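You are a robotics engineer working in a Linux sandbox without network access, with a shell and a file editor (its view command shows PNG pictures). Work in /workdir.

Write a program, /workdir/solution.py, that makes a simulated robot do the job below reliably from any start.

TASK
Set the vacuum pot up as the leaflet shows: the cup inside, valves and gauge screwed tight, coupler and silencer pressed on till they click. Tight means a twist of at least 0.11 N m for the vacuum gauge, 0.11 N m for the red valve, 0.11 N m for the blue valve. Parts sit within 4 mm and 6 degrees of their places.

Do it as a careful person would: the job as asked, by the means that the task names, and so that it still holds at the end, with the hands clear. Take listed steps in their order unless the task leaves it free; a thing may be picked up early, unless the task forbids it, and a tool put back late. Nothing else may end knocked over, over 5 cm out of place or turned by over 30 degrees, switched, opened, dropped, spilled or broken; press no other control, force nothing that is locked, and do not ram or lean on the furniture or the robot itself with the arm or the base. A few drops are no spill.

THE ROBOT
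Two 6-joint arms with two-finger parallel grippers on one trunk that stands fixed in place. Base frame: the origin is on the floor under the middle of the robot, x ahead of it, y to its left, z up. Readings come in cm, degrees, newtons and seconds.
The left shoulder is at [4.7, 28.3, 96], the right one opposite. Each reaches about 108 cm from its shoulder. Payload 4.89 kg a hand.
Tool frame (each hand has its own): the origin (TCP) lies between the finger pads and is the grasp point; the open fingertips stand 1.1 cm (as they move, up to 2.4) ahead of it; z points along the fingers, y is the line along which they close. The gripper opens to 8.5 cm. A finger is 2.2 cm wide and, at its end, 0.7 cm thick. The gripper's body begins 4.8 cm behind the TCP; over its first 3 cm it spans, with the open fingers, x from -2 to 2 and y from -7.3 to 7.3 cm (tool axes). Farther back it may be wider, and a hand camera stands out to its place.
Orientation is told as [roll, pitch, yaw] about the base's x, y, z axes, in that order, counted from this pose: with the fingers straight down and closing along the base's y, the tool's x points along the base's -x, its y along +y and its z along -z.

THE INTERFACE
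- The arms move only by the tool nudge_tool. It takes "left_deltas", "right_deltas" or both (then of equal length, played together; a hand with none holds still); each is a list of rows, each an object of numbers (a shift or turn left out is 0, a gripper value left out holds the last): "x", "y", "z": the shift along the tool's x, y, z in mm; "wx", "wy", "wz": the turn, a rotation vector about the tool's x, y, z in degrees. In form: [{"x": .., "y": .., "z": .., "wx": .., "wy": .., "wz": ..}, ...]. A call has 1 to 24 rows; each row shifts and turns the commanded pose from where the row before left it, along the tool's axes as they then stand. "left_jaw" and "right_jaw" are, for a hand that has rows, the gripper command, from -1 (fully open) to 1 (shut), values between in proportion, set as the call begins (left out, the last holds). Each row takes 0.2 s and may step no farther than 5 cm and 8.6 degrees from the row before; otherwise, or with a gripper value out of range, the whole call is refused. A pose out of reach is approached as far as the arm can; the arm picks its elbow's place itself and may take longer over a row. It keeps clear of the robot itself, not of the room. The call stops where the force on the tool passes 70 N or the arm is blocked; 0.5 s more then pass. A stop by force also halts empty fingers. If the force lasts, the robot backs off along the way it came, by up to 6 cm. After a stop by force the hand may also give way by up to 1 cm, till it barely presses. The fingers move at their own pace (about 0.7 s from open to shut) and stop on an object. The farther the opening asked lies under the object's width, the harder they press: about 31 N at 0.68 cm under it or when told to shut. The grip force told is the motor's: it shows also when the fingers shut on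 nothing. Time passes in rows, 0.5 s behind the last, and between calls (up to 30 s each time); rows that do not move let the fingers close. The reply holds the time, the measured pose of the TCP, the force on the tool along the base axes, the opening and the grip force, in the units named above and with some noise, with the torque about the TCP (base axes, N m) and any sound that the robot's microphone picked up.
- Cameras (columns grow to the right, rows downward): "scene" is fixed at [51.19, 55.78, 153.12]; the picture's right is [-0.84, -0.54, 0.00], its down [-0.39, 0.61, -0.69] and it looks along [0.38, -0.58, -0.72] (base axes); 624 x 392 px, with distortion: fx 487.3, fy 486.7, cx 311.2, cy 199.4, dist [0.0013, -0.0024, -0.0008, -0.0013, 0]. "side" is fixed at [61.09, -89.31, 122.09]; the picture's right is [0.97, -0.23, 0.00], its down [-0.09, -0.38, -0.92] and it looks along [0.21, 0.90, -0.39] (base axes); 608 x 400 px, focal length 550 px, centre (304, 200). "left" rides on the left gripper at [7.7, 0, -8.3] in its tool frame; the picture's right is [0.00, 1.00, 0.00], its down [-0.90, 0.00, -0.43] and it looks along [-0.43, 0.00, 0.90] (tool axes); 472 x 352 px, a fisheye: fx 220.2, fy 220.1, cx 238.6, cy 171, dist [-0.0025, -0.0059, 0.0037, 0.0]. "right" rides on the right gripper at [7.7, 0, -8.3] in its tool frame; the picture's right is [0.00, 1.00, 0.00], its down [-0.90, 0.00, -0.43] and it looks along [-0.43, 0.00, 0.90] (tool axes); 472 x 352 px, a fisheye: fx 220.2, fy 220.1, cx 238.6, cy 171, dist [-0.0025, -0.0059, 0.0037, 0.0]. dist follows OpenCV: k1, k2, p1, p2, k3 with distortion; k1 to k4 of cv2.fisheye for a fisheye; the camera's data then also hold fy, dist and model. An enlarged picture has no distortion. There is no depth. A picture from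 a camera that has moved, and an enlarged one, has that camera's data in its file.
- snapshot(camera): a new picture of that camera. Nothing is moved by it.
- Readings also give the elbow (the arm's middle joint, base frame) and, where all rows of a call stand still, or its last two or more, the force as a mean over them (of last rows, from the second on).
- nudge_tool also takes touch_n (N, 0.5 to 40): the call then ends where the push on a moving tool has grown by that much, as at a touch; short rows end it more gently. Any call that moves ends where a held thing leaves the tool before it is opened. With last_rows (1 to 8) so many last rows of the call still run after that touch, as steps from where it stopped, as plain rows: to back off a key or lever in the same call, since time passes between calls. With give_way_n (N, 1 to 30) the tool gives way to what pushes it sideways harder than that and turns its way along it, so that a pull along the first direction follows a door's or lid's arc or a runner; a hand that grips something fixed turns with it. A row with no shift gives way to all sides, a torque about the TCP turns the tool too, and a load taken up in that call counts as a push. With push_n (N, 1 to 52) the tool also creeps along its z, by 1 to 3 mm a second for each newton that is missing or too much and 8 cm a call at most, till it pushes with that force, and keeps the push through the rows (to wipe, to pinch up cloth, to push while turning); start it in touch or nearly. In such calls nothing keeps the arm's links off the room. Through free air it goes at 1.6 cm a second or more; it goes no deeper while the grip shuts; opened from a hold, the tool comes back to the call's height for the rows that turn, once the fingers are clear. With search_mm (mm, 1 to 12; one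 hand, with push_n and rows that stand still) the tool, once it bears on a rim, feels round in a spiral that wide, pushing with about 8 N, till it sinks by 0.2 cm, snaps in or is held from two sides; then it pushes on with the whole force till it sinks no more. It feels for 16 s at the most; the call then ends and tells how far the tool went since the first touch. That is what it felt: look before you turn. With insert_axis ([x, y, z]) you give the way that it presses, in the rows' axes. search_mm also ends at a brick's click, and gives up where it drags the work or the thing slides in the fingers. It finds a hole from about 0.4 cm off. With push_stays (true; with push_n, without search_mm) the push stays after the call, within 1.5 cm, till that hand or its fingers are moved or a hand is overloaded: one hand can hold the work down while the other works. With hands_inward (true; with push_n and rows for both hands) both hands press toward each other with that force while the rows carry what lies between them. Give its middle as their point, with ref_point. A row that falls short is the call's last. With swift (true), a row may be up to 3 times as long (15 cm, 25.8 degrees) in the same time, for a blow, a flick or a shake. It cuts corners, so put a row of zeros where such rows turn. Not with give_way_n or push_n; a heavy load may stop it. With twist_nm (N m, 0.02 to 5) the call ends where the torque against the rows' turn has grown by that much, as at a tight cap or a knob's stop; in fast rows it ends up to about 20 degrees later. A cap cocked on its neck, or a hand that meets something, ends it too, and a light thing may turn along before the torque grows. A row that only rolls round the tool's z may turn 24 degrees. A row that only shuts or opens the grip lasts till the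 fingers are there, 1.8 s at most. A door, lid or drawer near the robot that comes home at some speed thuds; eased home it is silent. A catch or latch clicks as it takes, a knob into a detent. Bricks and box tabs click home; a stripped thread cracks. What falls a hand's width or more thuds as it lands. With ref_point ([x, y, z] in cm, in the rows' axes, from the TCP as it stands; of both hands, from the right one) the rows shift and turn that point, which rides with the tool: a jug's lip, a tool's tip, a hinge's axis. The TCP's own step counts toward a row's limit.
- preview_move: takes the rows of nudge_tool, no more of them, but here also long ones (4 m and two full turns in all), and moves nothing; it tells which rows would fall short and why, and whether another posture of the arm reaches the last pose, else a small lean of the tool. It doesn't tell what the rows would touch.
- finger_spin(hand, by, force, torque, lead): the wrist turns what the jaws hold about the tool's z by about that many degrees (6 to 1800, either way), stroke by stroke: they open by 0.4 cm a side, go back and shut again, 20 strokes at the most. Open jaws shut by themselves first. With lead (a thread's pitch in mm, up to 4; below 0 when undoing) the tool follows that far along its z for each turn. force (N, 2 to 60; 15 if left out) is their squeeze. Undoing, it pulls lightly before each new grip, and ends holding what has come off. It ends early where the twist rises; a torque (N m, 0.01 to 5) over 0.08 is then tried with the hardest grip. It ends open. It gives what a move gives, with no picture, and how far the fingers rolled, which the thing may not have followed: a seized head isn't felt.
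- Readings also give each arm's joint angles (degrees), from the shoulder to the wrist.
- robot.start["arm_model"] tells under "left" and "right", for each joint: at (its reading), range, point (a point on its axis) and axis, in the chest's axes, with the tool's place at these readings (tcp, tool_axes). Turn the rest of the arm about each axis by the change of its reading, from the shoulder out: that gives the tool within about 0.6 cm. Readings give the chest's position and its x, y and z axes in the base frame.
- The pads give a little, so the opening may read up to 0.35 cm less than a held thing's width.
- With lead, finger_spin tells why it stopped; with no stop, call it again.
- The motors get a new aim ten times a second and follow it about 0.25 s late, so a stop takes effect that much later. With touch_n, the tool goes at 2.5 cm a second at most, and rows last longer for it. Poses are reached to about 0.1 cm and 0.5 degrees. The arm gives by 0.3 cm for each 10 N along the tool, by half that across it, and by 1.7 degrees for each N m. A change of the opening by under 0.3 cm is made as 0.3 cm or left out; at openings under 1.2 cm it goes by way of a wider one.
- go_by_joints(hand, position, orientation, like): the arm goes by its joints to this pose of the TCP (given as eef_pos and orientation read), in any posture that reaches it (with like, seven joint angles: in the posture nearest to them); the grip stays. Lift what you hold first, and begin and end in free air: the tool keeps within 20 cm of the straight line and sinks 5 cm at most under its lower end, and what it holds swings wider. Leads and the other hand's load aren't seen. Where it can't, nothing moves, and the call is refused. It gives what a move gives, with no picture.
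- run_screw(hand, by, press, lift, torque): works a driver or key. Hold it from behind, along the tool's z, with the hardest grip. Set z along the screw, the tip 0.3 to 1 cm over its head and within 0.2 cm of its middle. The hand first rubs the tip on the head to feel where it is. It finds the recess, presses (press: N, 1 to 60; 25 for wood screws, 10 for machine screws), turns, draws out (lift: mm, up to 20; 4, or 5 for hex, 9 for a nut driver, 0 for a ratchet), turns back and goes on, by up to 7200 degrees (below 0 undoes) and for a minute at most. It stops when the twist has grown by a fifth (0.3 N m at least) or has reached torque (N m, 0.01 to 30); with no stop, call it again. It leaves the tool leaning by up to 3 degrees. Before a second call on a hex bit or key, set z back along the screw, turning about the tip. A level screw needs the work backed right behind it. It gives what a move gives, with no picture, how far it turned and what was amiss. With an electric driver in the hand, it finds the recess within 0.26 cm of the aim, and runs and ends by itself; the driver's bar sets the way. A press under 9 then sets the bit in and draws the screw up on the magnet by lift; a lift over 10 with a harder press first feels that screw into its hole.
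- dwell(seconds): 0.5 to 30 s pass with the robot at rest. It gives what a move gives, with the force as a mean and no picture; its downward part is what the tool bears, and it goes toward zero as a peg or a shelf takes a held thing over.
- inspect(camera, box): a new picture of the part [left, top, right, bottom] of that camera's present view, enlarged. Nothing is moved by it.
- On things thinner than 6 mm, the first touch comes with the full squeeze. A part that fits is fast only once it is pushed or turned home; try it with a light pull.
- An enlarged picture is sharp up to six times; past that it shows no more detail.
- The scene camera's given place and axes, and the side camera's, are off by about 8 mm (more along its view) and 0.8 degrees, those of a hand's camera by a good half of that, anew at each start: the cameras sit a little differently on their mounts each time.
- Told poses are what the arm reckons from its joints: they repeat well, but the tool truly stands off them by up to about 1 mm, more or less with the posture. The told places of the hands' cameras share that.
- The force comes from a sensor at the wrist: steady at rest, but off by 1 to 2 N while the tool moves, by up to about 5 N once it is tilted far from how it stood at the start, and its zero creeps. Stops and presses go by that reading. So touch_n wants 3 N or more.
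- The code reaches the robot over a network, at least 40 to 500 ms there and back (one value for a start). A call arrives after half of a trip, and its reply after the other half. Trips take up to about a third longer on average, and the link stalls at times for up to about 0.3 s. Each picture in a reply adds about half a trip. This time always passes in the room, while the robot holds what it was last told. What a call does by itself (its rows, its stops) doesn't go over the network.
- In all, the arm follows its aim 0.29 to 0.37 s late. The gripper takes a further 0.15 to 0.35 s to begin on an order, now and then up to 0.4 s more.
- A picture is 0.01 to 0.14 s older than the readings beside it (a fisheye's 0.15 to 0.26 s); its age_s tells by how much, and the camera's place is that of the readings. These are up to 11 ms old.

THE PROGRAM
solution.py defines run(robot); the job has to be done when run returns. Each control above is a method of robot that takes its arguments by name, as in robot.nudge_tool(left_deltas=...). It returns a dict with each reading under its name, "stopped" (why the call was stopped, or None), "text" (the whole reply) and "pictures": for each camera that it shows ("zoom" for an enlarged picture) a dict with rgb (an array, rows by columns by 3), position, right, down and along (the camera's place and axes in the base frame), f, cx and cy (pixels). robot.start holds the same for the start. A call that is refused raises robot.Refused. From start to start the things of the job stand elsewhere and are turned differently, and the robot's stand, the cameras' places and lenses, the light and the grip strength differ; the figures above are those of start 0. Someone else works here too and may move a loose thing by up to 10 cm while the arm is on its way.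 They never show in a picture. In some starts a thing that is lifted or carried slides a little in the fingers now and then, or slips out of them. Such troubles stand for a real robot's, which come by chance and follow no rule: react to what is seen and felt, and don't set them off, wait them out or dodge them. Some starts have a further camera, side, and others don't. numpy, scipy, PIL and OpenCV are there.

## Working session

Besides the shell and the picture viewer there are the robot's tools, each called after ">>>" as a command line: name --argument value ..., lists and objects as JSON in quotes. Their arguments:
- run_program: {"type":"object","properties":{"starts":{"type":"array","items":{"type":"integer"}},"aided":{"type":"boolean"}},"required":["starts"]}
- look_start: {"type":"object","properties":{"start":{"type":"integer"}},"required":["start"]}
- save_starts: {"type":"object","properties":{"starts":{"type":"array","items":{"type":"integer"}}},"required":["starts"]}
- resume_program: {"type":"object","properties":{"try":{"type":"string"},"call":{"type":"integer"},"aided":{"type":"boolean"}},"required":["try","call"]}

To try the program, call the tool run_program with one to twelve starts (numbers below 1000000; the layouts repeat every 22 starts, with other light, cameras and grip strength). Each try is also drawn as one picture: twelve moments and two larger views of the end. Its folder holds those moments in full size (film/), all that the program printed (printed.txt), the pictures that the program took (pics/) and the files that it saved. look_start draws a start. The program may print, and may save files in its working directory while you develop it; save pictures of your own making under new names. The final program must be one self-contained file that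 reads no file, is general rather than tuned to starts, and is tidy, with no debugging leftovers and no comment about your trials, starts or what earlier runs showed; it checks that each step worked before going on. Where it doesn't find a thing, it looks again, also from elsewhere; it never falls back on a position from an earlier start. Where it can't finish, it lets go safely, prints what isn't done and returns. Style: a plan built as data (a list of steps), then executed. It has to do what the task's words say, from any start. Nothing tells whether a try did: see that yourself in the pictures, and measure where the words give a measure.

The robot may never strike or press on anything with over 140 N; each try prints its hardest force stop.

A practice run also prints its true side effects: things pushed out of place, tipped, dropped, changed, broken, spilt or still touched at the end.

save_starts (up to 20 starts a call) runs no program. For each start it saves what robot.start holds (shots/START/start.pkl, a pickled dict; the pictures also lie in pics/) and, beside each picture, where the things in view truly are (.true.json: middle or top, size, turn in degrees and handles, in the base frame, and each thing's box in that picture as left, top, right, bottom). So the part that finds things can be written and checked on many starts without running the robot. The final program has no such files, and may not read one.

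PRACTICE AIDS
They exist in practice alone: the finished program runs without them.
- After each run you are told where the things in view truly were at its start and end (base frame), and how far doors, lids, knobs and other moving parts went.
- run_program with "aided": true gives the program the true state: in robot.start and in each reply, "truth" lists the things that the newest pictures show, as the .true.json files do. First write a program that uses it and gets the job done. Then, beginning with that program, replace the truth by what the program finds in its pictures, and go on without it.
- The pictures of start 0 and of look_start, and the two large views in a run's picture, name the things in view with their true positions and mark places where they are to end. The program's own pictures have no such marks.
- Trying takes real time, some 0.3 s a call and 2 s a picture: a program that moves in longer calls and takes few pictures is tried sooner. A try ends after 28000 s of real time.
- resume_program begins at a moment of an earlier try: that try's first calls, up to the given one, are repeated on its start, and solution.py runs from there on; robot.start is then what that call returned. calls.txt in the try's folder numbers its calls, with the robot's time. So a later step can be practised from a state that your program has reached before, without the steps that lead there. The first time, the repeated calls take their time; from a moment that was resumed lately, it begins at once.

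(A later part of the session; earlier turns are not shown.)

```bash
cd /workdir && cat src/c_view.py src/d_shape.py
```

```text
# ---------------------------------------------------------------- pictures

INDEPENDENT_EDGES = 30


class View:
    """An enlarged picture from a hand camera, with that camera's corrected place."""

    def __init__(self, picture, tool, opening, mount, cast):
        self.rgb = picture["rgb"].astype(np.float32)
        self.size = np.array(self.rgb.shape[1::-1])
        self.tool, self.opening = tool, opening
        self.fingers = (fingers(round(opening, 1)), tool @ FINGER_FRAME)
        self.told = Pose(picture["position"], axes(picture["along"], picture["right"]))
        self.f, self.centre = picture["f"], np.array([picture["cx"], picture["cy"]])
        self.blurred = {}
        self.remount(mount)
        red, green, blue = np.moveaxis(self.soft(1.0) + 6, -1, 0)
        self.tints = np.log(np.dstack([red / green, blue / green, (red + green + blue) / 255])) - np.float32(cast)

    def remount(self, mount):
        """mount: the camera's shift (cm) and turn (degrees) on the hand, in tool axes."""
        self.camera = Pose(self.told.p + self.tool.R @ mount[:3],
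                           turn(self.tool.R @ mount[3:]) @ self.told.R)

    def project(self, points):
        q = self.camera.local(points)
        return q[..., :2] / np.maximum(q[..., 2:], 0.5) * self.f + self.centre

    def pixels(self, length, at):
        """How many pixels a length makes at a place."""
        return length * self.f / np.linalg.norm(at - self.camera.p, axis=-1)

    def shows(self, pixels, border=3):
        return ((pixels > border) & (pixels < self.size - 1 - border)).all(-1)

    def soft(self, sigma):
        if sigma not in self.blurred:
            self.blurred[sigma] = cv2.GaussianBlur(self.rgb, (0, 0), sigma)
        return self.blurred[sigma]

    def normals(self, points, tangents):
        """Pixels of points on edges, and the directions across these edges in the picture."""
        pixels = self.project(points)
        along = unit(self.project(points + 0.01 * tangents) - pixels)
        return pixels, along[..., ::-1] * [1, -1]

    def find_edges(self, pixels, normals, reach):
        """The best edge within reach of each pixel, along its normal, and its contrast."""
        steps = np.arange(-reach - 1, reach + 1.01, 0.5)
        profile = sample(self.soft(1.0), pixels[:, None] + normals[:, None] * steps[:, None])
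        slope = np.linalg.norm(profile[:, 2:] - profile[:, :-2], axis=2)
        steps = steps[1:-1]
        peak = (slope[:, 1:-1] >= slope[:, :-2]) & (slope[:, 1:-1] >= slope[:, 2:])
        worth = np.sqrt(slope[:, 1:-1]) * peak * (1 - 0.6 * (steps[1:-1] / reach) ** 2)
        k, i = worth.argmax(1) + 1, np.arange(len(pixels))
        a, b, c = slope[i, k - 1], slope[i, k], slope[i, k + 1]
        fine = np.clip(0.5 * (a - c) / np.minimum(a - 2 * b + c, -1e-6), -1, 1)
        return pixels + normals * (steps[k] + 0.5 * fine)[:, None], b * peak[i, k - 1]

    def edge_score(self, pixels, normals, scale):
        """How well each of a batch of outlines lies on edges: 0 to 1."""
        image = self.soft(scale)
        step = sample(image, pixels + scale * normals) - sample(image, pixels - scale * normals)
        contrast = np.sqrt((step * step).sum(-1))
        return (contrast / (contrast + 14) * self.shows(pixels)).mean(-1)


def sample(image, pixels):
    pixels = np.clip(pixels, -9, 9999).astype(np.float32)
    return cv2.remap(image, pixels, None, cv2.INTER_LINEAR, borderMode=cv2.BORDER_REPLICATE)


def camera_of(tool):
    return tool @ CAMERA


def enlarge(arm, point, radius):
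    """An enlarged picture of a ball of that radius round the point."""
    lens = arm.link.robot.start["pictures"][arm.side]
    height, width = lens["rgb"].shape[:2]
    q = camera_of(arm.pose).local(point)
    middle = unit(q[:2]) * math.radians(between(q, UP)) * lens["f"] + [lens["cx"], lens["cy"]]
    half = max(lens["f"] * math.atan(radius / np.linalg.norm(q)), 25)
    middle = np.clip(middle, half, np.array([width, height]) - half)
    box = [int(round(n)) for n in (*(middle - half), *(middle + half))]
    picture = arm.link.call("inspect", camera=arm.side, box=box)["pictures"]["zoom"]
    return View(picture, arm.pose, arm.opening, arm.mount, arm.cast)


def search(score, start, spread, rounds=8, batch=240):
    """Cross-entropy search for the best value of a score that takes a batch of guesses."""
    random = np.random.default_rng(1)
    best, mean, cover = np.array(start, float), np.array(start, float), np.diag(np.square(spread, dtype=float))
    for _ in range(rounds):
        guesses = np.vstack([best, random.multivariate_normal(mean, cover, batch, check_valid="ignore")])
        scores = score(guesses)
        elite = guesses[np.argsort(-scores)[:batch // 10]]
        best, mean = elite[0], elite.mean(0)
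        cover = 0.75 * np.atleast_2d(np.cov(elite.T)) + 0.25 * cover
    return best, scores.max()


def polish(outline, start, reaches, prior):
    """Fits outline(x), a list of (view, points, tangents), to the edges in the views.

    prior(x) gives further misses, which are to stay small too. Returns x and the share of the
    outline that then lies on an edge."""
    x = np.array(start, float)
    for reach in reaches:
        found = []
        for view, points, tangents in outline(x):
            pixels, normals = view.normals(points, tangents)
            edges, contrast = view.find_edges(pixels, normals, reach)
            shown = view.shows(pixels)
            found.append((edges, normals, np.clip((contrast - 3) / 6, 0, 1) * shown, shown))

        def misses(x):
            return np.concatenate([((edges - view.project(points)) * normals).sum(1)
                                   for (view, points, _), (edges, normals, _, _) in zip(outline(x), found)])

        clear, shown = (np.concatenate([f[i] for f in found]) for i in (2, 3))
        now, own = misses(x), prior(x)
        steps = 1e-3 * np.eye(len(x))
        slopes = np.column_stack([np.r_[misses(x + step) - now, prior(x + step) - own] for step in steps]) / 1e-3
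        change = np.zeros(len(x))
        for _ in range(8):
            left = now + slopes[:len(now)] @ change
            trust = clear * math.sqrt(INDEPENDENT_EDGES / len(now)) / np.hypot(1, left / max(0.6, reach / 4))
            weights = np.r_[trust, np.ones(len(own))]
            change = np.linalg.lstsq(slopes * weights[:, None], -np.r_[now, own] * weights, rcond=None)[0]
        x = x + change
    return x, ((np.abs(misses(x)) < 1.5) & (clear > 0.2)).sum() / max(shown.sum(), 0.5 * len(shown))


def line(a, b, count):
    a, b = np.array(a, float), np.array(b, float)
    t = (np.arange(count)[:, None] + 0.5) / count
    return a + t * (b - a), np.tile(unit(b - a), (count, 1))


def joined(pieces):
    return tuple(np.concatenate(column) for column in zip(*pieces))


def pad_outline(opening, signs):
    """The edges of the finger pads that the hand's own camera sees, in the tool frame."""
    y, tip = opening / 2, tip_depth(opening)
    front, rear = tip - 0.5, tip - PAD_LENGTH
    points, tangents = joined([
        line([-1.1, y, front], [-1.1, y, rear + 0.3], 24),
        line([-0.65, y, tip], [0.65, y, tip], 14),
        line([1.09, y + 0.152, front], [1.09, y + 0.152, rear + 0.3], 24),
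        line([1.09, y + 0.657, front], [1.09, y + 0.657, rear + 0.7], 24),
        line([1.09, y + 0.25, rear], [1.09, y + 0.55, rear], 8)])
    return joined([(points * [1, s, 1], tangents * [1, s, 1]) for s in signs])


def mount_from_fingers(shots):
    """The camera's true seat on the hand, from (view, finger signs) pairs that show the pads."""
    outlines = []
    for view, signs in shots:
        view.remount(np.zeros(6))
        points, tangents = pad_outline(view.opening, signs)
        outlines.append((view, view.tool(points), tangents @ view.tool.R.T))

    def score(shifts, scale):
        total = 0
        for view, points, tangents in outlines:
            pixels = view.project(points - (shifts @ view.tool.R.T)[:, None])
            total += view.edge_score(pixels, view.normals(points, tangents)[1], scale)
        return total

    def outline(mount):
        for view, _, _ in outlines:
            view.remount(mount)
        return outlines

    seeds = [search(lambda s: score(s, 5.0), CAMERA.axis * depth, [0.45] * 3, 6, 400)[0]
             for depth in (-1.0, 0.0, 1.0)]
    shifts = [search(lambda s: score(s, 2.0), seed, [0.12] * 3, 5) for seed in seeds]
    shift = max(shifts, key=lambda found: found[1])[0]
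    return polish(outline, np.r_[shift, 0, 0, 0], (6, 4, 3, 2, 2), lambda mount: 0.2 * mount)


def colour_cast(view):
    """How the colours of a view that shows the table differ from the usual ones."""
    tints, (tone, tolerance) = view.tints[::4, ::4].reshape(-1, 3), COLOURS["table"]
    middle = np.array(tone)
    for _ in range(3):
        middle = np.median(tints[np.argsort(-likeness(tints, middle, tolerance))[:len(tints) // 4]], 0)
    return middle - tone


def calibrate(arm):
    """Finds how the hand's camera sits; tells how much of the pads' outline was seen."""
    shots = []
    for opening, groups in ((2.0, [(-1, 1)]), (FULL_OPENING, [(-1,), (1,)])):
        arm.grip(opening)
        for signs in groups:
            middle = [0, np.mean(signs) * (opening / 2 + 0.3), tip_depth(opening) - 1.9]
            shots.append((enlarge(arm, arm.pose(middle), 2.7), signs))
    arm.mount, share = mount_from_fingers(shots)
    return share



# ---------------------------------------------------------------- shapes (cm; z is a thing's axis)

# Colour: middle and half-width of log(red / green), log(blue / green) and log(brightness / table's).
COLOURS = {
    "table": ((-0.17, -0.17, -0.20), (0.15, 0.16, 1.10)),
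    "wood": ((0.33, -0.38, -0.05), (0.18, 0.20, 0.90)),
    "steel": ((0.05, -0.06, 0.10), (0.12, 0.12, 1.30)),
    "white": ((0.04, -0.04, 0.76), (0.14, 0.14, 0.50)),
    "black": ((0.02, -0.03, -0.95), (0.16, 0.18, 0.65)),
    "brass": ((0.28, -1.10, -0.30), (0.20, 0.42, 1.20)),
    "bronze": ((0.42, -0.68, -0.38), (0.16, 0.22, 0.80)),
    "red": ((1.12, -0.14, -0.20), (0.45, 0.20, 1.00)),
    "rubber": ((0.81, -0.43, -0.15), (0.30, 0.22, 0.90)),
    "pink": ((0.64, 0.16, 0.35), (0.28, 0.18, 0.70)),
    "blue": ((-0.40, 0.59, -0.20), (0.35, 0.36, 1.10)),
}
GAP_CAP = 3.0


def circle(count):
    angles = 2 * np.pi * (np.arange(count) + 0.5) / count
    return np.column_stack([np.cos(angles), np.sin(angles), np.zeros(count)])


def scatter(count):
    """Points spread evenly over the unit square, as two columns."""
    k = np.arange(count)[:, None]
    return (k + 0.5) / count, k * 0.618034 % 1


def polygon_gap(corners, points):
    """Signed distance of points from a polygon."""
    sides = np.roll(corners, -1, 0) - corners
    x, y = points[:, :1] - corners[:, 0], points[:, 1:2] - corners[:, 1]
    dx, dy = sides.T
    t = np.clip((x * dx + y * dy) / (dx * dx + dy * dy), 0, 1)
    crossed = ((y < 0) != (y < dy)) & ((x * dy < y * dx) == (dy > 0))
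    return np.sqrt(((x - t * dx) ** 2 + (y - t * dy) ** 2).min(1)) * (1 - 2 * (crossed.sum(1) % 2))


class Turned:
    """A solid of revolution. profile: its corners (radius, height, colour of the face that follows),
    outwards along the bottom and then upwards; rims: the corners that show as edges."""

    def __init__(self, profile, rims=(), hub=(0, 0, 0)):
        self.corners = np.array([corner[:2] for corner in profile], float)
        self.colours = [corner[2] if corner[2:] else None for corner in profile]
        self.rims, self.hub = self.corners[list(rims)], np.array(hub, float)
        self.section = np.where(self.corners[:, :1] == 0, self.corners - [9, 0], self.corners)
        self.hull = np.vstack([self.hub + r * circle(20) + z * UP for r, z in self.corners])

    def faces(self):
        for a, b, colour in zip(self.corners, np.roll(self.corners, -1, 0), self.colours):
            if a[0] + b[0] > 0:
                yield a, b - a, colour

    def gap(self, points):
        q = points - self.hub
        return polygon_gap(self.section, np.column_stack([np.hypot(q[:, 0], q[:, 1]), q[:, 2]]))

    def skin(self, density):
        for (r, z), (dr, dz), colour in self.faces():
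            area = math.pi * (2 * r + dr) * math.hypot(dr, dz)
            t, angle = scatter(math.ceil(area * density(colour)) + 5)
            out = np.hstack([np.cos(2 * np.pi * angle), np.sin(2 * np.pi * angle), 0 * t])
            yield self.hub + (r + t * dr) * out + (z + t * dz) * UP, unit(dz * out - dr * UP), colour

    def edges(self, eye):
        for r, z in self.rims:
            out = circle(int(np.clip(30 * r, 16, 90)))
            yield self.hub + r * out + z * UP, np.cross(UP, out)
        eye = eye - self.hub
        for (r, z), (dr, dz), colour in self.faces():
            if colour and dz > 0.5:
                cosine = (r + dr / dz * (eye[2] - z)) / max(math.hypot(*eye[:2]), 1e-6)
                for sign in (-1, 1) if abs(cosine) < 0.95 else ():
                    out = heading(bearing(eye) + sign * math.degrees(math.acos(cosine)))
                    foot = self.hub + r * out + z * UP
                    yield line(foot, foot + dr * out + dz * UP, int(dz / 0.16))


class Prism:
    """A convex polygon (anticlockwise) drawn out from one height to another."""

    def __init__(self, corners, low, high, colour=None):
        self.corners, self.low, self.high, self.colour = np.array(corners, float), low, high, colour
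        self.foot = np.column_stack([self.corners, np.full(len(corners), low)])
        self.rise = (high - low) * UP
        self.hull = np.vstack([self.foot, self.foot + self.rise])

    def sides(self):
        return zip(self.foot, np.roll(self.foot, -1, 0))

    def gap(self, points):
        across = polygon_gap(self.corners, points)
        along = np.maximum(self.low - points[:, 2], points[:, 2] - self.high)
        return np.where((across > 0) & (along > 0), np.hypot(across, along), np.maximum(across, along))

    def skin(self, density):
        middle = self.foot.mean(0)
        for a, b in self.sides():
            s, t = scatter(math.ceil(np.linalg.norm(np.cross(b - a, self.rise)) * density(self.colour)))
            yield a + s * (b - a) + t * self.rise, unit(np.cross(b - a, UP)) + 0 * s, self.colour
            s, t = scatter(math.ceil(np.cross(a - middle, b - middle)[2] / 2 * density(self.colour)))
            fan = middle + np.sqrt(s) * (a + t * (b - a) - middle)
            yield fan, -UP + 0 * s, self.colour
            yield fan + self.rise, UP + 0 * s, self.colour

    def edges(self, eye=None, spacing=0.25):
        for a, b in self.sides():
            for start, end in ((a, b), (a + self.rise, b + self.rise), (a, a + self.rise)):
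                yield line(start, end, int(np.clip(np.linalg.norm(end - start) / spacing, 2, 30)))


def block(x, y, z, colour=None):
    return Prism([(x[0], y[0]), (x[1], y[0]), (x[1], y[1]), (x[0], y[1])], *z, colour)


def rod(radius, low, high, hub=(0, 0, 0)):
    return Turned([(0, low), (radius, low), (radius, high), (0, high)], hub=hub)


class Shape:
    """A thing's solid, with spots on its skin to compare with pictures.

    keyed: whether a turn about its axis shows. stress: colours that count for more."""

    def __init__(self, pieces, keyed=False, stress=None):
        self.pieces, self.keyed = pieces, keyed
        self.boxes = [(piece.hull.min(0) - GAP_CAP, piece.hull.max(0) + GAP_CAP) for piece in pieces]
        self.hull = np.vstack([piece.hull for piece in pieces])
        self.height = self.hull[:, 2].max()
        self.middle = UP * self.height / 2
        self.radius = np.linalg.norm(self.hull - self.middle, axis=1).max()
        if stress is not None:
            self.spots, self.normals, self.tones, self.tolerances = self.dotted(stress)

    def dotted(self, stress, count=320):
        def faces(scale):
            return [face for piece in self.pieces
                    for face in piece.skin(lambda colour: scale * stress.get(colour, 1)) if face[2]]

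        scale = 20 * count / sum(len(spots) for spots, _, _ in faces(20))
        return joined([(spots, normals, *(np.tile(c, (len(spots), 1)) for c in COLOURS[colour]))
                       for spots, normals, colour in faces(scale)])

    def gap(self, points):
        gaps = np.full(len(points), GAP_CAP)
        for piece, (low, high) in zip(self.pieces, self.boxes):
            near = ((points > low) & (points < high)).all(1)
            if near.any():
                gaps[near] = np.minimum(gaps[near], piece.gap(points[near]))
        return gaps

    def edges(self, eye):
        return joined([edge for piece in self.pieces for edge in piece.edges(eye)])


def gap(points, solids):
    """How far points are from the nearest of the (shape, pose) pairs, up to GAP_CAP."""
    listed = points.reshape(-1, 3)
    gaps = np.full(len(listed), GAP_CAP)
    for shape, pose in solids:
        near = ((listed - pose(shape.middle)) ** 2).sum(1) < (shape.radius + GAP_CAP) ** 2
        if near.any():
            gaps[near] = np.minimum(gaps[near], shape.gap(pose.local(listed[near])))
    return gaps.reshape(points.shape[:-1])


def in_sight(points, eye, solids):
    """Which of the points the eye sees past the solids."""
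    way, left = unit(eye - points), np.linalg.norm(eye - points, axis=1) - 1
    seen, gone = np.ones(len(points), bool), np.full(len(points), 0.12)
    for _ in range(32):
        live = np.flatnonzero(seen & (gone < left))
        gaps = gap(points[live] + way[live] * gone[live, None], solids)
        seen[live] = gaps > -0.04
        gone[live] += np.maximum(gaps + 0.07, 0.14)
    return seen


def valve_shape(colour):
    hexagon = [1.1 * heading(60 * k)[:2] for k in range(6)]
    return Shape([
        Prism(hexagon, 0, 1.1, "steel"), Prism(hexagon, 3.3, 4.3, "steel"),
        Turned([(0, 1.1), (0.9, 1.1, "steel"), (1.1, 1.72), (1.14, 1.72, colour), (1.14, 2.62),
                (1.1, 2.62, "steel"), (0.9, 3.3), (0, 3.3)], rims=(3, 4)),
        Turned([(0, 4.3), (0.42, 4.3, "brass"), (0.42, 5.25), (0.3, 5.4, "brass"), (0, 5.4)], rims=(3,)),
        block((1.2, 1.68), (-0.52, 0.52), (0.86, 3.74), colour)],
        keyed=True, stress={colour: 2.5, "brass": 6})


def stud_shape(name, washer):
    return Turned([(0, 1.2), (1.65, 1.2), (1.65, 1.3, washer), (1.02, 1.3), (1.0, 1.7, "brass"), (0.5, 1.7, "brass"),
                   (0.5, 2.5), (0.4, 2.65, "brass"), (0, 2.65)], rims=(2, 7), hub=STUDS[name])


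STUDS = {"gauge": 4.5 * heading(90), "blue valve": 4.5 * heading(210), "red valve": 4.5 * heading(330)}
SHAPES = {
    "pot": Shape([Turned([(0, 0), (7.4, 0), (7.4, 8.1), (8.06, 8.1), (8.06, 8.5, "steel"), (7.15, 8.5),
                          (7.15, 0.9), (3.24, 0.9), (3.24, 2.15, "steel"), (2.5, 2.15), (2.5, 0.9, "steel"),
                          (0, 0.9)], rims=(4, 5, 8))], stress={}),
    "gasket": Shape([Turned([(8.15, 0), (8.65, 0, "rubber"), (8.65, 1.8, "rubber"), (8.4, 1.8, "rubber"),
                             (8.15, 1.5), (8.15, 1.08, "rubber"), (7.0, 1.08), (7.0, 0.7), (8.15, 0.7)],
                            rims=(1, 2, 6, 7))], stress={}),
    "lid": Shape([Turned([(0, 0), (8.02, 0), (8.02, 1.2), (0, 1.2)], rims=(2,)),
                  Turned([(0, 1.2), (1.2, 1.2, "black"), (1.2, 3.3, "black"), (0.9, 3.6, "black"), (0, 3.6)]),
                  stud_shape("gauge", "black"), stud_shape("blue valve", "blue"), stud_shape("red valve", "red")],
                 keyed=True, stress={"red": 4, "blue": 4, "brass": 2}),
    "cup": Shape([Turned([(0, 0), (2.3, 0), (2.86, 6), (2.66, 6), (2.5, 4.3, "pink"), (0, 4.3)],
                         rims=(1, 2, 3, 4))], stress={}),
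    "gauge": Shape([Turned([(0, 0), (0.45, 0, "brass"), (0.92, 0, "brass"), (0.92, 1.2), (0.68, 1.2, "brass"),
                            (0.68, 3.2, "black"), (2.15, 3.2, "black"), (2.48, 3.6, "black"), (2.48, 5.03),
                            (2.53, 5.03), (2.53, 5.45), (2.23, 5.33, "white"), (0, 5.33)],
                           rims=(2, 7, 9, 10, 11))], stress={"white": 2, "brass": 2}),
    "red valve": valve_shape("red"),
    "blue valve": valve_shape("blue"),
    "silencer": Shape([Turned([(0, 0), (0.45, 0, "brass"), (0.87, 0, "brass"), (0.87, 1.35), (0.82, 1.35, "bronze"),
                               (0.58, 3.3), (0.35, 3.5, "bronze"), (0, 3.5)], rims=(1, 2, 3, 6))],
                      stress={"brass": 1.5}),
    "coupler": Shape([Turned([(0, 0), (0.45, 0, "steel"), (0.95, 0), (1.02, 0.25, "steel"), (1.02, 1.65),
                              (0.95, 1.65, "steel"), (0.95, 2.3, "steel"), (0.42, 2.75), (0.42, 2.95, "steel"),
                              (0.38, 4.5, "steel"), (0, 4.5)], rims=(1, 2, 3, 4, 6, 8, 9))], stress={}),
    "board": Shape([block((-14.5, 14.5), (-2.5, 2.5), (0, 0.9), "wood")]
                   + [rod(radius, 0.9, 1.9, (x, 0, 0)) for x, radius in
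                      ((-8.5, 0.4), (-2.0, 0.4), (3.45, 0.4), (8.4, 0.3), (12.9, 0.3))], keyed=True, stress={}),
}

# The fingers' frame: its x is the tool's y, its y the tool's z.
FINGER_FRAME = Pose(np.zeros(3), np.column_stack([Y, UP, X]))
HAND_BODY = Shape([block((-2.1, 2.1), (-4.2, 4.2), (-11.4, -4.8)), rod(3.9, -20, -9.5), rod(6.0, -30, -18.5),
                   block((-5.5, -3.0), (-1.9, 1.9), (-13.1, -9.5)), block((3.0, 10.3), (-2.0, 2.0), (-12.4, -7.8))])


@lru_cache
def fingers(opening):
    y, tip = opening / 2, tip_depth(opening)
    outlines = [([(y, tip), (y, tip - PAD_LENGTH), (y + 0.66, tip - PAD_LENGTH), (y + 0.66, tip)], PAD_HALF),
                ([(y + 0.6, tip - 0.7), (y + 0.2, tip - 4.6), (y + 1.9, tip - 4.6), (y + 1.45, tip - 0.9)], PAD_HALF),
                ([(y + 0.3, tip - 3.9), (0.8, -5.0), (0.8, -9.0), (6.8, -9.0), (6.8, -6.6),
                  (y + 3.4, tip - 4.3), (y + 1.7, tip - 3.2)], 1.95)]
    return Shape([Prism((np.array(corners) * [sign, 1])[::sign], -half, half)
                  for corners, half in outlines for sign in (1, -1)])
```

```bash
cd /workdir && cat src/e_fit.py src/f_find.py
```

```text
# ---------------------------------------------------------------- fitting a shape to pictures

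@dataclass
class Sighting:
    pose: Pose
    colour: float = 0.0
    outline: float = 0.0

    @property
    def worth(self):
        return self.colour + self.outline


def likeness(tints, tones, tolerances):
    return 1 / (1 + (((tints - tones) / tolerances) ** 2).sum(-1) ** 2)


def colour_match(shape, turns, places, views, usable, every=1):
    """For a batch of poses: how well the skin's colours, and not its surroundings', match the views.

    usable(view, pixels, every) tells which of the spots may be looked at."""
    spots, normals, tones, tolerances = (a[::every].astype(np.float32) for a in (
        shape.spots, shape.normals, shape.tones, shape.tolerances))
    middles, turns = places + turns @ shape.middle, np.swapaxes(turns, 1, 2).astype(np.float32)
    inside, around, seen, beside, whole = np.zeros((5, len(places)))
    for view in views:
        k = np.flatnonzero(view.shows(view.project(middles), -view.pixels(shape.radius / 2, middles)[:, None]))
        if not len(k):
            continue
        points, outwards = spots @ turns[k] + places[k, None].astype(np.float32), normals @ turns[k]
        facing = (outwards @ unit(view.camera.p - middles[k])[..., None].astype(np.float32))[..., 0]
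        pixels = view.project(points)
        shown = view.shows(pixels) * usable(view, pixels, every)
        front, limb = np.maximum(facing, 0), shown * (np.abs(facing) < 0.3)
        halo = view.project(points + 0.35 * outwards)
        inside[k] += (front * shown * likeness(sample(view.tints, pixels), tones, tolerances)).sum(1)
        around[k] += (limb * likeness(sample(view.tints, halo), tones, tolerances)).sum(1)
        seen[k] += (front * shown).sum(1)
        beside[k] += limb.sum(1)
        whole[k] = np.maximum(whole[k], front.sum(1))
    return inside / np.maximum(seen, 0.3 * whole + 1e-6) - 0.5 * around / (beside + 3)


FINE = ((0.7, 0.06),)


class Fit:
    """Fits a shape to views near a guess.

    spread: how far off the guess may be, along and about the axes of frame (cm, degrees).
    held: solids that are in the way in the last view only."""

    def __init__(self, shape, guess, views, others, spread, frame=np.eye(3), held=()):
        self.shape, self.guess, self.pose, self.views = shape, guess, guess, views
        self.spread, self.frame = np.array(spread, float), frame
        self.blocking = {view: others + [view.fingers] for view in views}
        self.blocking[views[-1]] += held

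    def nudged(self, x):
        """Turns and places of the pose shifted by x[:3] and turned about its middle by x[3:]."""
        rotvec, axis = x[..., 3:] @ self.frame.T, self.pose.axis
        if not self.shape.keyed:
            rotvec = rotvec - (rotvec @ axis)[..., None] * axis
        turns = turn(rotvec) @ self.pose.R
        return turns, self.pose(self.shape.middle) + x[..., :3] @ self.frame.T - turns @ self.shape.middle

    def moved(self, x):
        return Pose(*self.nudged(x)[::-1])

    def strayed(self, turns, places):
        shift = places + turns @ self.shape.middle - self.guess(self.shape.middle)
        tip = np.degrees(np.cross(self.guess.axis, turns[..., 2]))
        return np.concatenate([shift @ self.frame, tip @ self.frame], -1) / self.spread

    def cues(self):
        """Which spots each view has in sight, and the edges that it shows."""
        shape, pose = self.shape, self.pose
        lifted, spots, edges = pose(shape.spots + 0.05 * shape.normals), {}, []
        for view in self.views:
            eye, others = view.camera.p, self.blocking[view]
            averted = shape.normals @ pose.R.T @ unit(eye - pose.p) < 0.3
            spots[view] = in_sight(lifted, eye, others) & (averted | in_sight(lifted, eye, [(shape, pose)]))
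            points, tangents = shape.edges(pose.local(eye))
            seen = view.shows(view.project(pose(points))) & in_sight(pose(points), eye, [(shape, pose)] + others)
            if seen.sum() > 10:
                edges.append((view, points[seen], tangents[seen]))
        return (lambda view, _, every: spots[view][::every]), edges

    def roughly(self, scale, blur):
        usable, edges = self.cues()

        def score(xs):
            turns, places = self.nudged(xs)
            total = colour_match(self.shape, turns, places, self.views, usable, 2)
            for view, points, tangents in edges:
                pixels = view.project(points @ np.swapaxes(turns, 1, 2) + places[:, None])
                across = view.normals(self.pose(points), tangents @ self.pose.R.T)[1]
                width = round(max(1.0, view.pixels(blur, self.pose.p)))
                total += view.edge_score(pixels, across, width) / len(edges)
            return total - 0.004 * (self.strayed(turns, places) ** 2).sum(1)

        self.pose = self.moved(search(score, np.zeros(6), self.spread * scale, 7, 160)[0])

    def denied(self, worth):
        """Whether enough of the thing would be in sight, and yet is not seen with that worth."""
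        edges = self.cues()[1]
        whole = len(self.shape.edges(self.pose.local(self.views[0].camera.p))[0])
        return sum(len(points) for _, points, _ in edges) > 0.2 * whole and self.sighting(FINE).worth < worth

    def sighting(self, stages=((1.0, 0.12), (0.35, 0.05))):
        for scale, blur in stages:
            self.roughly(scale, blur)
        usable, edges = self.cues()
        if not edges:
            return Sighting(self.pose)

        def outline(x):
            there = self.moved(x)
            return [(view, there(points), tangents @ there.R.T) for view, points, tangents in edges]

        x, share = polish(outline, np.zeros(6), (5, 3, 2), lambda x: np.r_[self.strayed(*self.nudged(x)), 0.3 * x / self.spread])
        pose = self.moved(x)
        return Sighting(pose, colour_match(self.shape, pose.R[None], pose.p[None], self.views, usable)[0], share)


# ---------------------------------------------------------------- finding things on the table

UPRIGHT = (0, 0)
VALVES = ("red valve", "blue valve")
VALVE_RESTS = ((90, 71), (90, -71), (90, 180), UPRIGHT)


@dataclass(frozen=True)
class Looks:
    """rests: the (tilt, spin) in which a thing comes to rest. anchor: a height on its axis with the
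    colours seen there. sure, clear: the worth from which a sighting is believed, and not bettered."""
    rests: tuple
    anchor: tuple = ()
    sure: float = 1.0
    clear: float = 1.35
    headings: range = range(0, 360, 15)


LOOKS = {
    "pot": Looks((UPRIGHT,), sure=1.5, clear=1.6),
    "gasket": Looks((UPRIGHT,)),
    "lid": Looks((UPRIGHT,), (3.0, "black"), sure=0.95, headings=range(0, 360, 8)),
    "board": Looks((UPRIGHT,), (0.9, "wood"), sure=1.2, clear=1.6, headings=range(-140, -39, 4)),
    "cup": Looks((UPRIGHT,), sure=1.2, clear=1.5),
    "gauge": Looks((UPRIGHT, (68, 0), (180, 0)), (4.6, "white", "black")),
    "red valve": Looks(VALVE_RESTS, (2.2, "red"), sure=0.8, clear=1.25),
    "blue valve": Looks(VALVE_RESTS, (2.2, "blue"), sure=0.8, clear=1.25),
    "silencer": Looks(((98, 0), UPRIGHT), (1.4, "brass", "bronze"), clear=1.45),
    "coupler": Looks(((90, 0), UPRIGHT), (1.3, "steel"), sure=0.9),
}
RESTING = (0.5, 0.5, 0.08, 0.7, 0.7, 8)
ANYHOW = (0.45, 0.45, 0.45, 12, 12, 10)
STEADY = (0.2, 0.2, 0.12, 2, 2, 3)
IN_HAND = (0.1, 0.4, 0.5, 9, 1.5, 12)


def attitude(rest, bearing_):
    return turn(UP * bearing_) @ turn(Y * rest[0]) @ turn(UP * rest[1])


def rested(shape, turns, anchor, over):
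    """Places for the turned shape with its anchor above the points over, and its lowest point at their height."""
    places = over - turns @ anchor
    places[..., 2] = over[..., 2] - (turns[..., 2, :] @ shape.hull.T).min(-1)
    return places


def covered(view, solids, above):
    """The part of a view that shows the fingers or those pieces of the solids that rise above a height."""
    mask = np.zeros(view.size[::-1], np.uint8)
    for shape, pose in solids + [view.fingers]:
        for piece in shape.pieces:
            corners = pose(piece.hull)
            if corners[:, 2].max() > above:
                pixels = np.clip(view.project(corners), -9999, 9999).astype(np.int32)
                cv2.fillConvexPoly(mask, cv2.convexHull(pixels), 1)
    return cv2.dilate(mask, np.ones((5, 5), np.uint8))


def uncovered(views, solids, above):
    masks = {view: covered(view, solids, above) for view in views}
    return lambda view, pixels, every=1: sample(masks[view], pixels) == 0


class Table:
    """The table top on a grid: where it is, where it is bare, and where other things stand on it."""
    CELL, CORNER, CLUTTER_HEIGHT = 0.5, np.array([35.0, -70.0]), 15.0

    def __init__(self, height, views, solids):
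        self.height = height
        cells = np.moveaxis(np.mgrid[:180, :280], 0, -1) * self.CELL + self.CORNER
        self.points = np.dstack([cells, np.full(cells.shape[:2], height)])
        usable = uncovered(views, solids, height)
        seen, known, green = np.zeros((3, *cells.shape[:2]), bool)
        for view in views:
            pixels = view.project(self.points)
            shown = view.shows(pixels) & usable(view, pixels)
            seen |= shown
            known |= view.shows(pixels) & ~shown
            green |= shown & (likeness(sample(view.tints, pixels), *COLOURS["table"]) > 0.4)
        self.green = self.solid(green, 3)
        top = np.zeros(green.shape, np.uint8)
        if self.green.any():
            cv2.fillConvexPoly(top, cv2.convexHull(cv2.findNonZero(self.green.astype(np.uint8))), 1)
        strange = ~self.green & np.maximum.accumulate(self.green)
        clutter = self.solid(strange & seen, 9)
        self.to_edge, self.to_clutter, self.bare = map(self.depth, (top, ~clutter, self.green))
        self.out_of_bounds = self.solid(strange & (seen | ~known), 17) | (top == 0)

    @staticmethod
    def solid(region, size):
        return cv2.morphologyEx(region.astype(np.uint8), cv2.MORPH_OPEN, np.ones((size, size), np.uint8)) > 0

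    def depth(self, region):
        return cv2.distanceTransform(region.astype(np.uint8), cv2.DIST_L2, 5) * self.CELL

    def at(self, grid, points):
        cells = np.clip((points[..., :2] - self.CORNER) / self.CELL + 0.5, 0, np.array(grid.shape) - 1).astype(int)
        return grid[cells[..., 0], cells[..., 1]]

    def openness(self, points, radius):
        """The share of bare table on a ring round each point."""
        return self.at(self.green, points[:, None] + radius * circle(16)).mean(1)

    def clutter_gap(self, points):
        return np.maximum(self.at(self.to_clutter, points) - 0.5, points[..., 2] - self.height - self.CLUTTER_HEIGHT)


def anchor_match(looks, points, views, usable):
    """How well the colours at these points suit the thing's anchor."""
    total, seen = np.zeros((2, len(points)))
    for view in views:
        pixels = view.project(points[:, None])
        shown, tints = (view.shows(pixels) & usable(view, pixels))[:, 0], sample(view.tints, pixels)[:, 0]
        total += shown * np.max([likeness(tints, *COLOURS[colour]) for colour in looks.anchor[1:]], 0)
        seen += shown
    return total / (seen + 0.2)


def outline_match(shape, turns, places, views):
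    """For a batch of poses that are all tilted alike: how well their outline from above lies on edges."""
    eye = shape.middle + 40 * turns[0, 2]
    points, tangents = shape.edges(eye)
    seen = in_sight(points, eye, [(shape, Pose(np.zeros(3)))])
    turns = np.swapaxes(turns, 1, 2)
    points, tangents = points[seen] @ turns + places[:, None], tangents[seen] @ turns
    total, shown = np.zeros((2, len(places)))
    for view in views:
        pixels, across = view.normals(points, tangents)
        total += view.edge_score(pixels, across, 6 if shape.radius > 5 else 3)
        shown += view.shows(pixels).mean(1)
    return total / np.maximum(shown, 0.6)


def proposals(name, views, others, grounds, odds):
    """The likeliest poses of a thing that rests on one of the points grounds, each with its odds."""
    shape, looks = SHAPES[name], LOOKS[name]
    usable = uncovered(views, others, grounds[:, 2].min() + 1.0)
    anchor = UP * (looks.anchor[0] if looks.anchor else 0)
    found = []
    for rest in looks.rests:
        turns = np.array([attitude(rest, h) for h in (looks.headings if shape.keyed or rest[0] % 180 else [0])])
        where = np.arange(len(grounds))
        if looks.anchor:
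            hint = anchor_match(looks, rested(shape, turns[0], anchor, grounds) + turns[0] @ anchor, views, usable)
            where = np.argsort(-hint * (odds + 0.2))[:min(500, max(1, (hint > 0.25).sum()))]
        turns, where = np.repeat(turns, len(where), 0), np.tile(where, len(turns))
        places = rested(shape, turns, anchor, grounds[where])
        best = np.argsort(-colour_match(shape, turns, places, views, usable, every=4) - 0.4 * odds[where])[:500]
        turns, places = turns[best], places[best]
        colours = colour_match(shape, turns, places, views, usable)
        scores = colours + 0.4 * odds[where[best]] + outline_match(shape, turns, places, views)
        found += [(scores[k], Pose(places[k], turns[k])) for k in np.flatnonzero(colours > 0.15)]
    chosen = []
    for _, pose in sorted(found, key=lambda pair: -pair[0]):
        if all(span(pose(shape.middle), other(shape.middle)) > 2.5
               or between(pose.axis, other.axis) > 60 for other in chosen):
            chosen.append(pose)
            yield pose


def best_views(views, shape, pose):
    """The views that show the most of a thing."""
    shown = {view: view.shows(view.project(pose(shape.spots))).mean() for view in views}
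    ranked = sorted(views, key=lambda view: -shown[view] * view.pixels(1, pose.p))
    return [view for view in ranked if shown[view] > 0.3][:3 if shape.radius < 12 else 5]


@dataclass(frozen=True)
class Seat:
    """A part belongs on another at an offset. It is guided over the last lead cm of its way there,
    lowered till it bears with touch newtons, and sinks further when it is driven home."""
    on: str
    offset: np.ndarray
    lead: float
    touch: float = 4.0
    sink: float = 0.0


SEATS = {
    "cup": Seat("pot", 0.9 * UP, 1.2, 3.0),
    "gasket": Seat("pot", 7.8 * UP, 0.7),
    "lid": Seat("gasket", 1.1 * UP, 0.7, 8.0),
    **{name: Seat("lid", stud + 2.0 * UP, 0.65, sink=0.3) for name, stud in STUDS.items()},
    "silencer": Seat("blue valve", 4.3 * UP, 1.1, sink=0.1),
    "coupler": Seat("red valve", 4.3 * UP, 1.1, sink=0.1),
}
STACK = ("pot", "gasket", "lid")


class Scene:
    """What is known of the table and the things. mounted: the pot and what has been put on it."""

    def __init__(self, table):
        self.table, self.poses, self.mounted, self.home = table, {}, ["pot"], set()

    @property
    def top(self):
        return [name for name in STACK if name in self.mounted][-1]

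    @property
    def loose(self):
        return [name for name in GRIPS if name in self.poses and name not in self.mounted]

    def solids(self, *without):
        return [(SHAPES[name], pose) for name, pose in self.poses.items() if name not in without]

    def put(self, name, pose):
        """Takes a thing's new pose, and moves along what goes with it."""
        if name in self.mounted and name in self.poses:
            motion = pose @ self.poses[name].inverse()
            for other in self.mounted:
                if name == self.top or other in SEATS and SEATS[other].on == name:
                    self.poses[other] = motion @ self.poses[other]
        self.poses[name] = pose

    def seat(self, name):
        """Where a part belongs."""
        seat, base = SEATS[name], self.poses[SEATS[name].on]
        upright = Pose(base.p, axes(UP, base.R[:, 0]))
        return upright(seat.offset - UP * seat.sink * (name in self.home))

    def seated(self, name):
        pose, off = self.poses[name], self.poses[name].p - self.seat(name)
        return math.hypot(*off[:2]) < 0.4 and abs(off[2]) < 0.4 and between(pose.axis, UP) < 6

    def ground(self, name, points):
        """The points, dropped to the level on which the thing would rest there."""
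        if name in self.mounted and name in SEATS:
            return points * [1, 1, 0] + UP * self.seat(name)[2]
        points = points * [1, 1, 0] + UP * self.table.height
        for support, rise in (("board", 0.9), ("lid", 1.2)):
            if support in self.poses and SHAPES[name].radius < 5:
                pose = self.poses[support]
                over = SHAPES[support].gap(pose.local(points * [1, 1, 0] + UP * (pose.p[2] + 0.4))) < 0
                points[over, 2] = pose.p[2] + rise
        return points

    def resting(self, name, pose, views):
        """The best fit among the poses near this one in which the thing is at rest."""
        shape = SHAPES[name]
        turns = [attitude(rest, bearing(pose.axis if rest[0] % 180 else pose.R[:, 0])) for rest in LOOKS[name].rests]
        turns += [attitude(UPRIGHT, spin) for spin in range(0, 360, 10) if name in VALVES]
        turns = np.array([R for R in turns if between(R[:, 2], pose.axis) < 35])
        if not len(turns):
            return Sighting(pose)
        places = rested(shape, turns, shape.middle, self.ground(name, np.tile(pose(shape.middle), (len(turns), 1))))
        k = colour_match(shape, turns, places, views, lambda *_: True).argmax()
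        return Fit(shape, Pose(places[k], turns[k]), views, self.solids(name), RESTING).sighting()

    def refit(self, name, pose, views, thorough=False):
        """The thing's pose near a guess: at rest, if that fits about as well as any other way."""
        resting = self.resting(name, pose, views)
        if resting.worth >= LOOKS[name].clear and not thorough:
            return resting
        loose = Fit(SHAPES[name], pose, views, self.solids(name), ANYHOW).sighting()
        return loose if loose.worth > resting.worth + (0.07 if len(views) > 1 else 0.3) else resting

    def search(self, name, views):
        """Looks for a thing all over the table, first where it was last seen."""
        shape, table = SHAPES[name], self.table
        step = 2 if shape.radius > 4 else 1
        allowed = table.to_edge > 0 if shape.radius > 5 else ~table.out_of_bounds
        grounds = self.ground(name, table.points[::step, ::step][allowed[::step, ::step]])
        odds = np.maximum(table.openness(grounds, min(shape.radius, 9) + 1.5), 0.5 * (grounds[:, 2] > table.height))
        others = self.solids(name, *(self.mounted if name in self.mounted else ()))
        guesses = proposals(name, views, others, grounds[odds > 0.15], odds[odds > 0.15]) if odds.any() else ()
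        best = Sighting(None)
        for guess in chain([self.poses[name]] if name in self.poses else [], islice(guesses, 4)):
            shown = best_views(views, shape, guess)
            best = max(best, self.refit(name, guess, shown) if shown else best, key=lambda seen: seen.worth)
            if best.worth >= LOOKS[name].clear:
                break
        return best

    def update(self, views):
        """Finds all that may have moved in a survey's views; a loose thing that isn't seen is forgotten."""
        self.table = Table(self.table.height, views, [])
        earlier = {name: self.poses.pop(name) for name in list(self.poses) if name not in self.mounted}
        for name in LOOKS:
            if name in self.mounted and name != self.top:
                continue
            if name == "gauge":
                self.table = Table(self.table.height, views, self.solids())
            if name in earlier:
                self.poses[name] = earlier[name]
            seen = self.search(name, views)
            if seen.worth >= LOOKS[name].sure:
                self.put(name, seen.pose)
            elif name not in self.mounted:
                self.poses.pop(name, None)
        self.table = Table(self.table.height, views, self.solids())
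```

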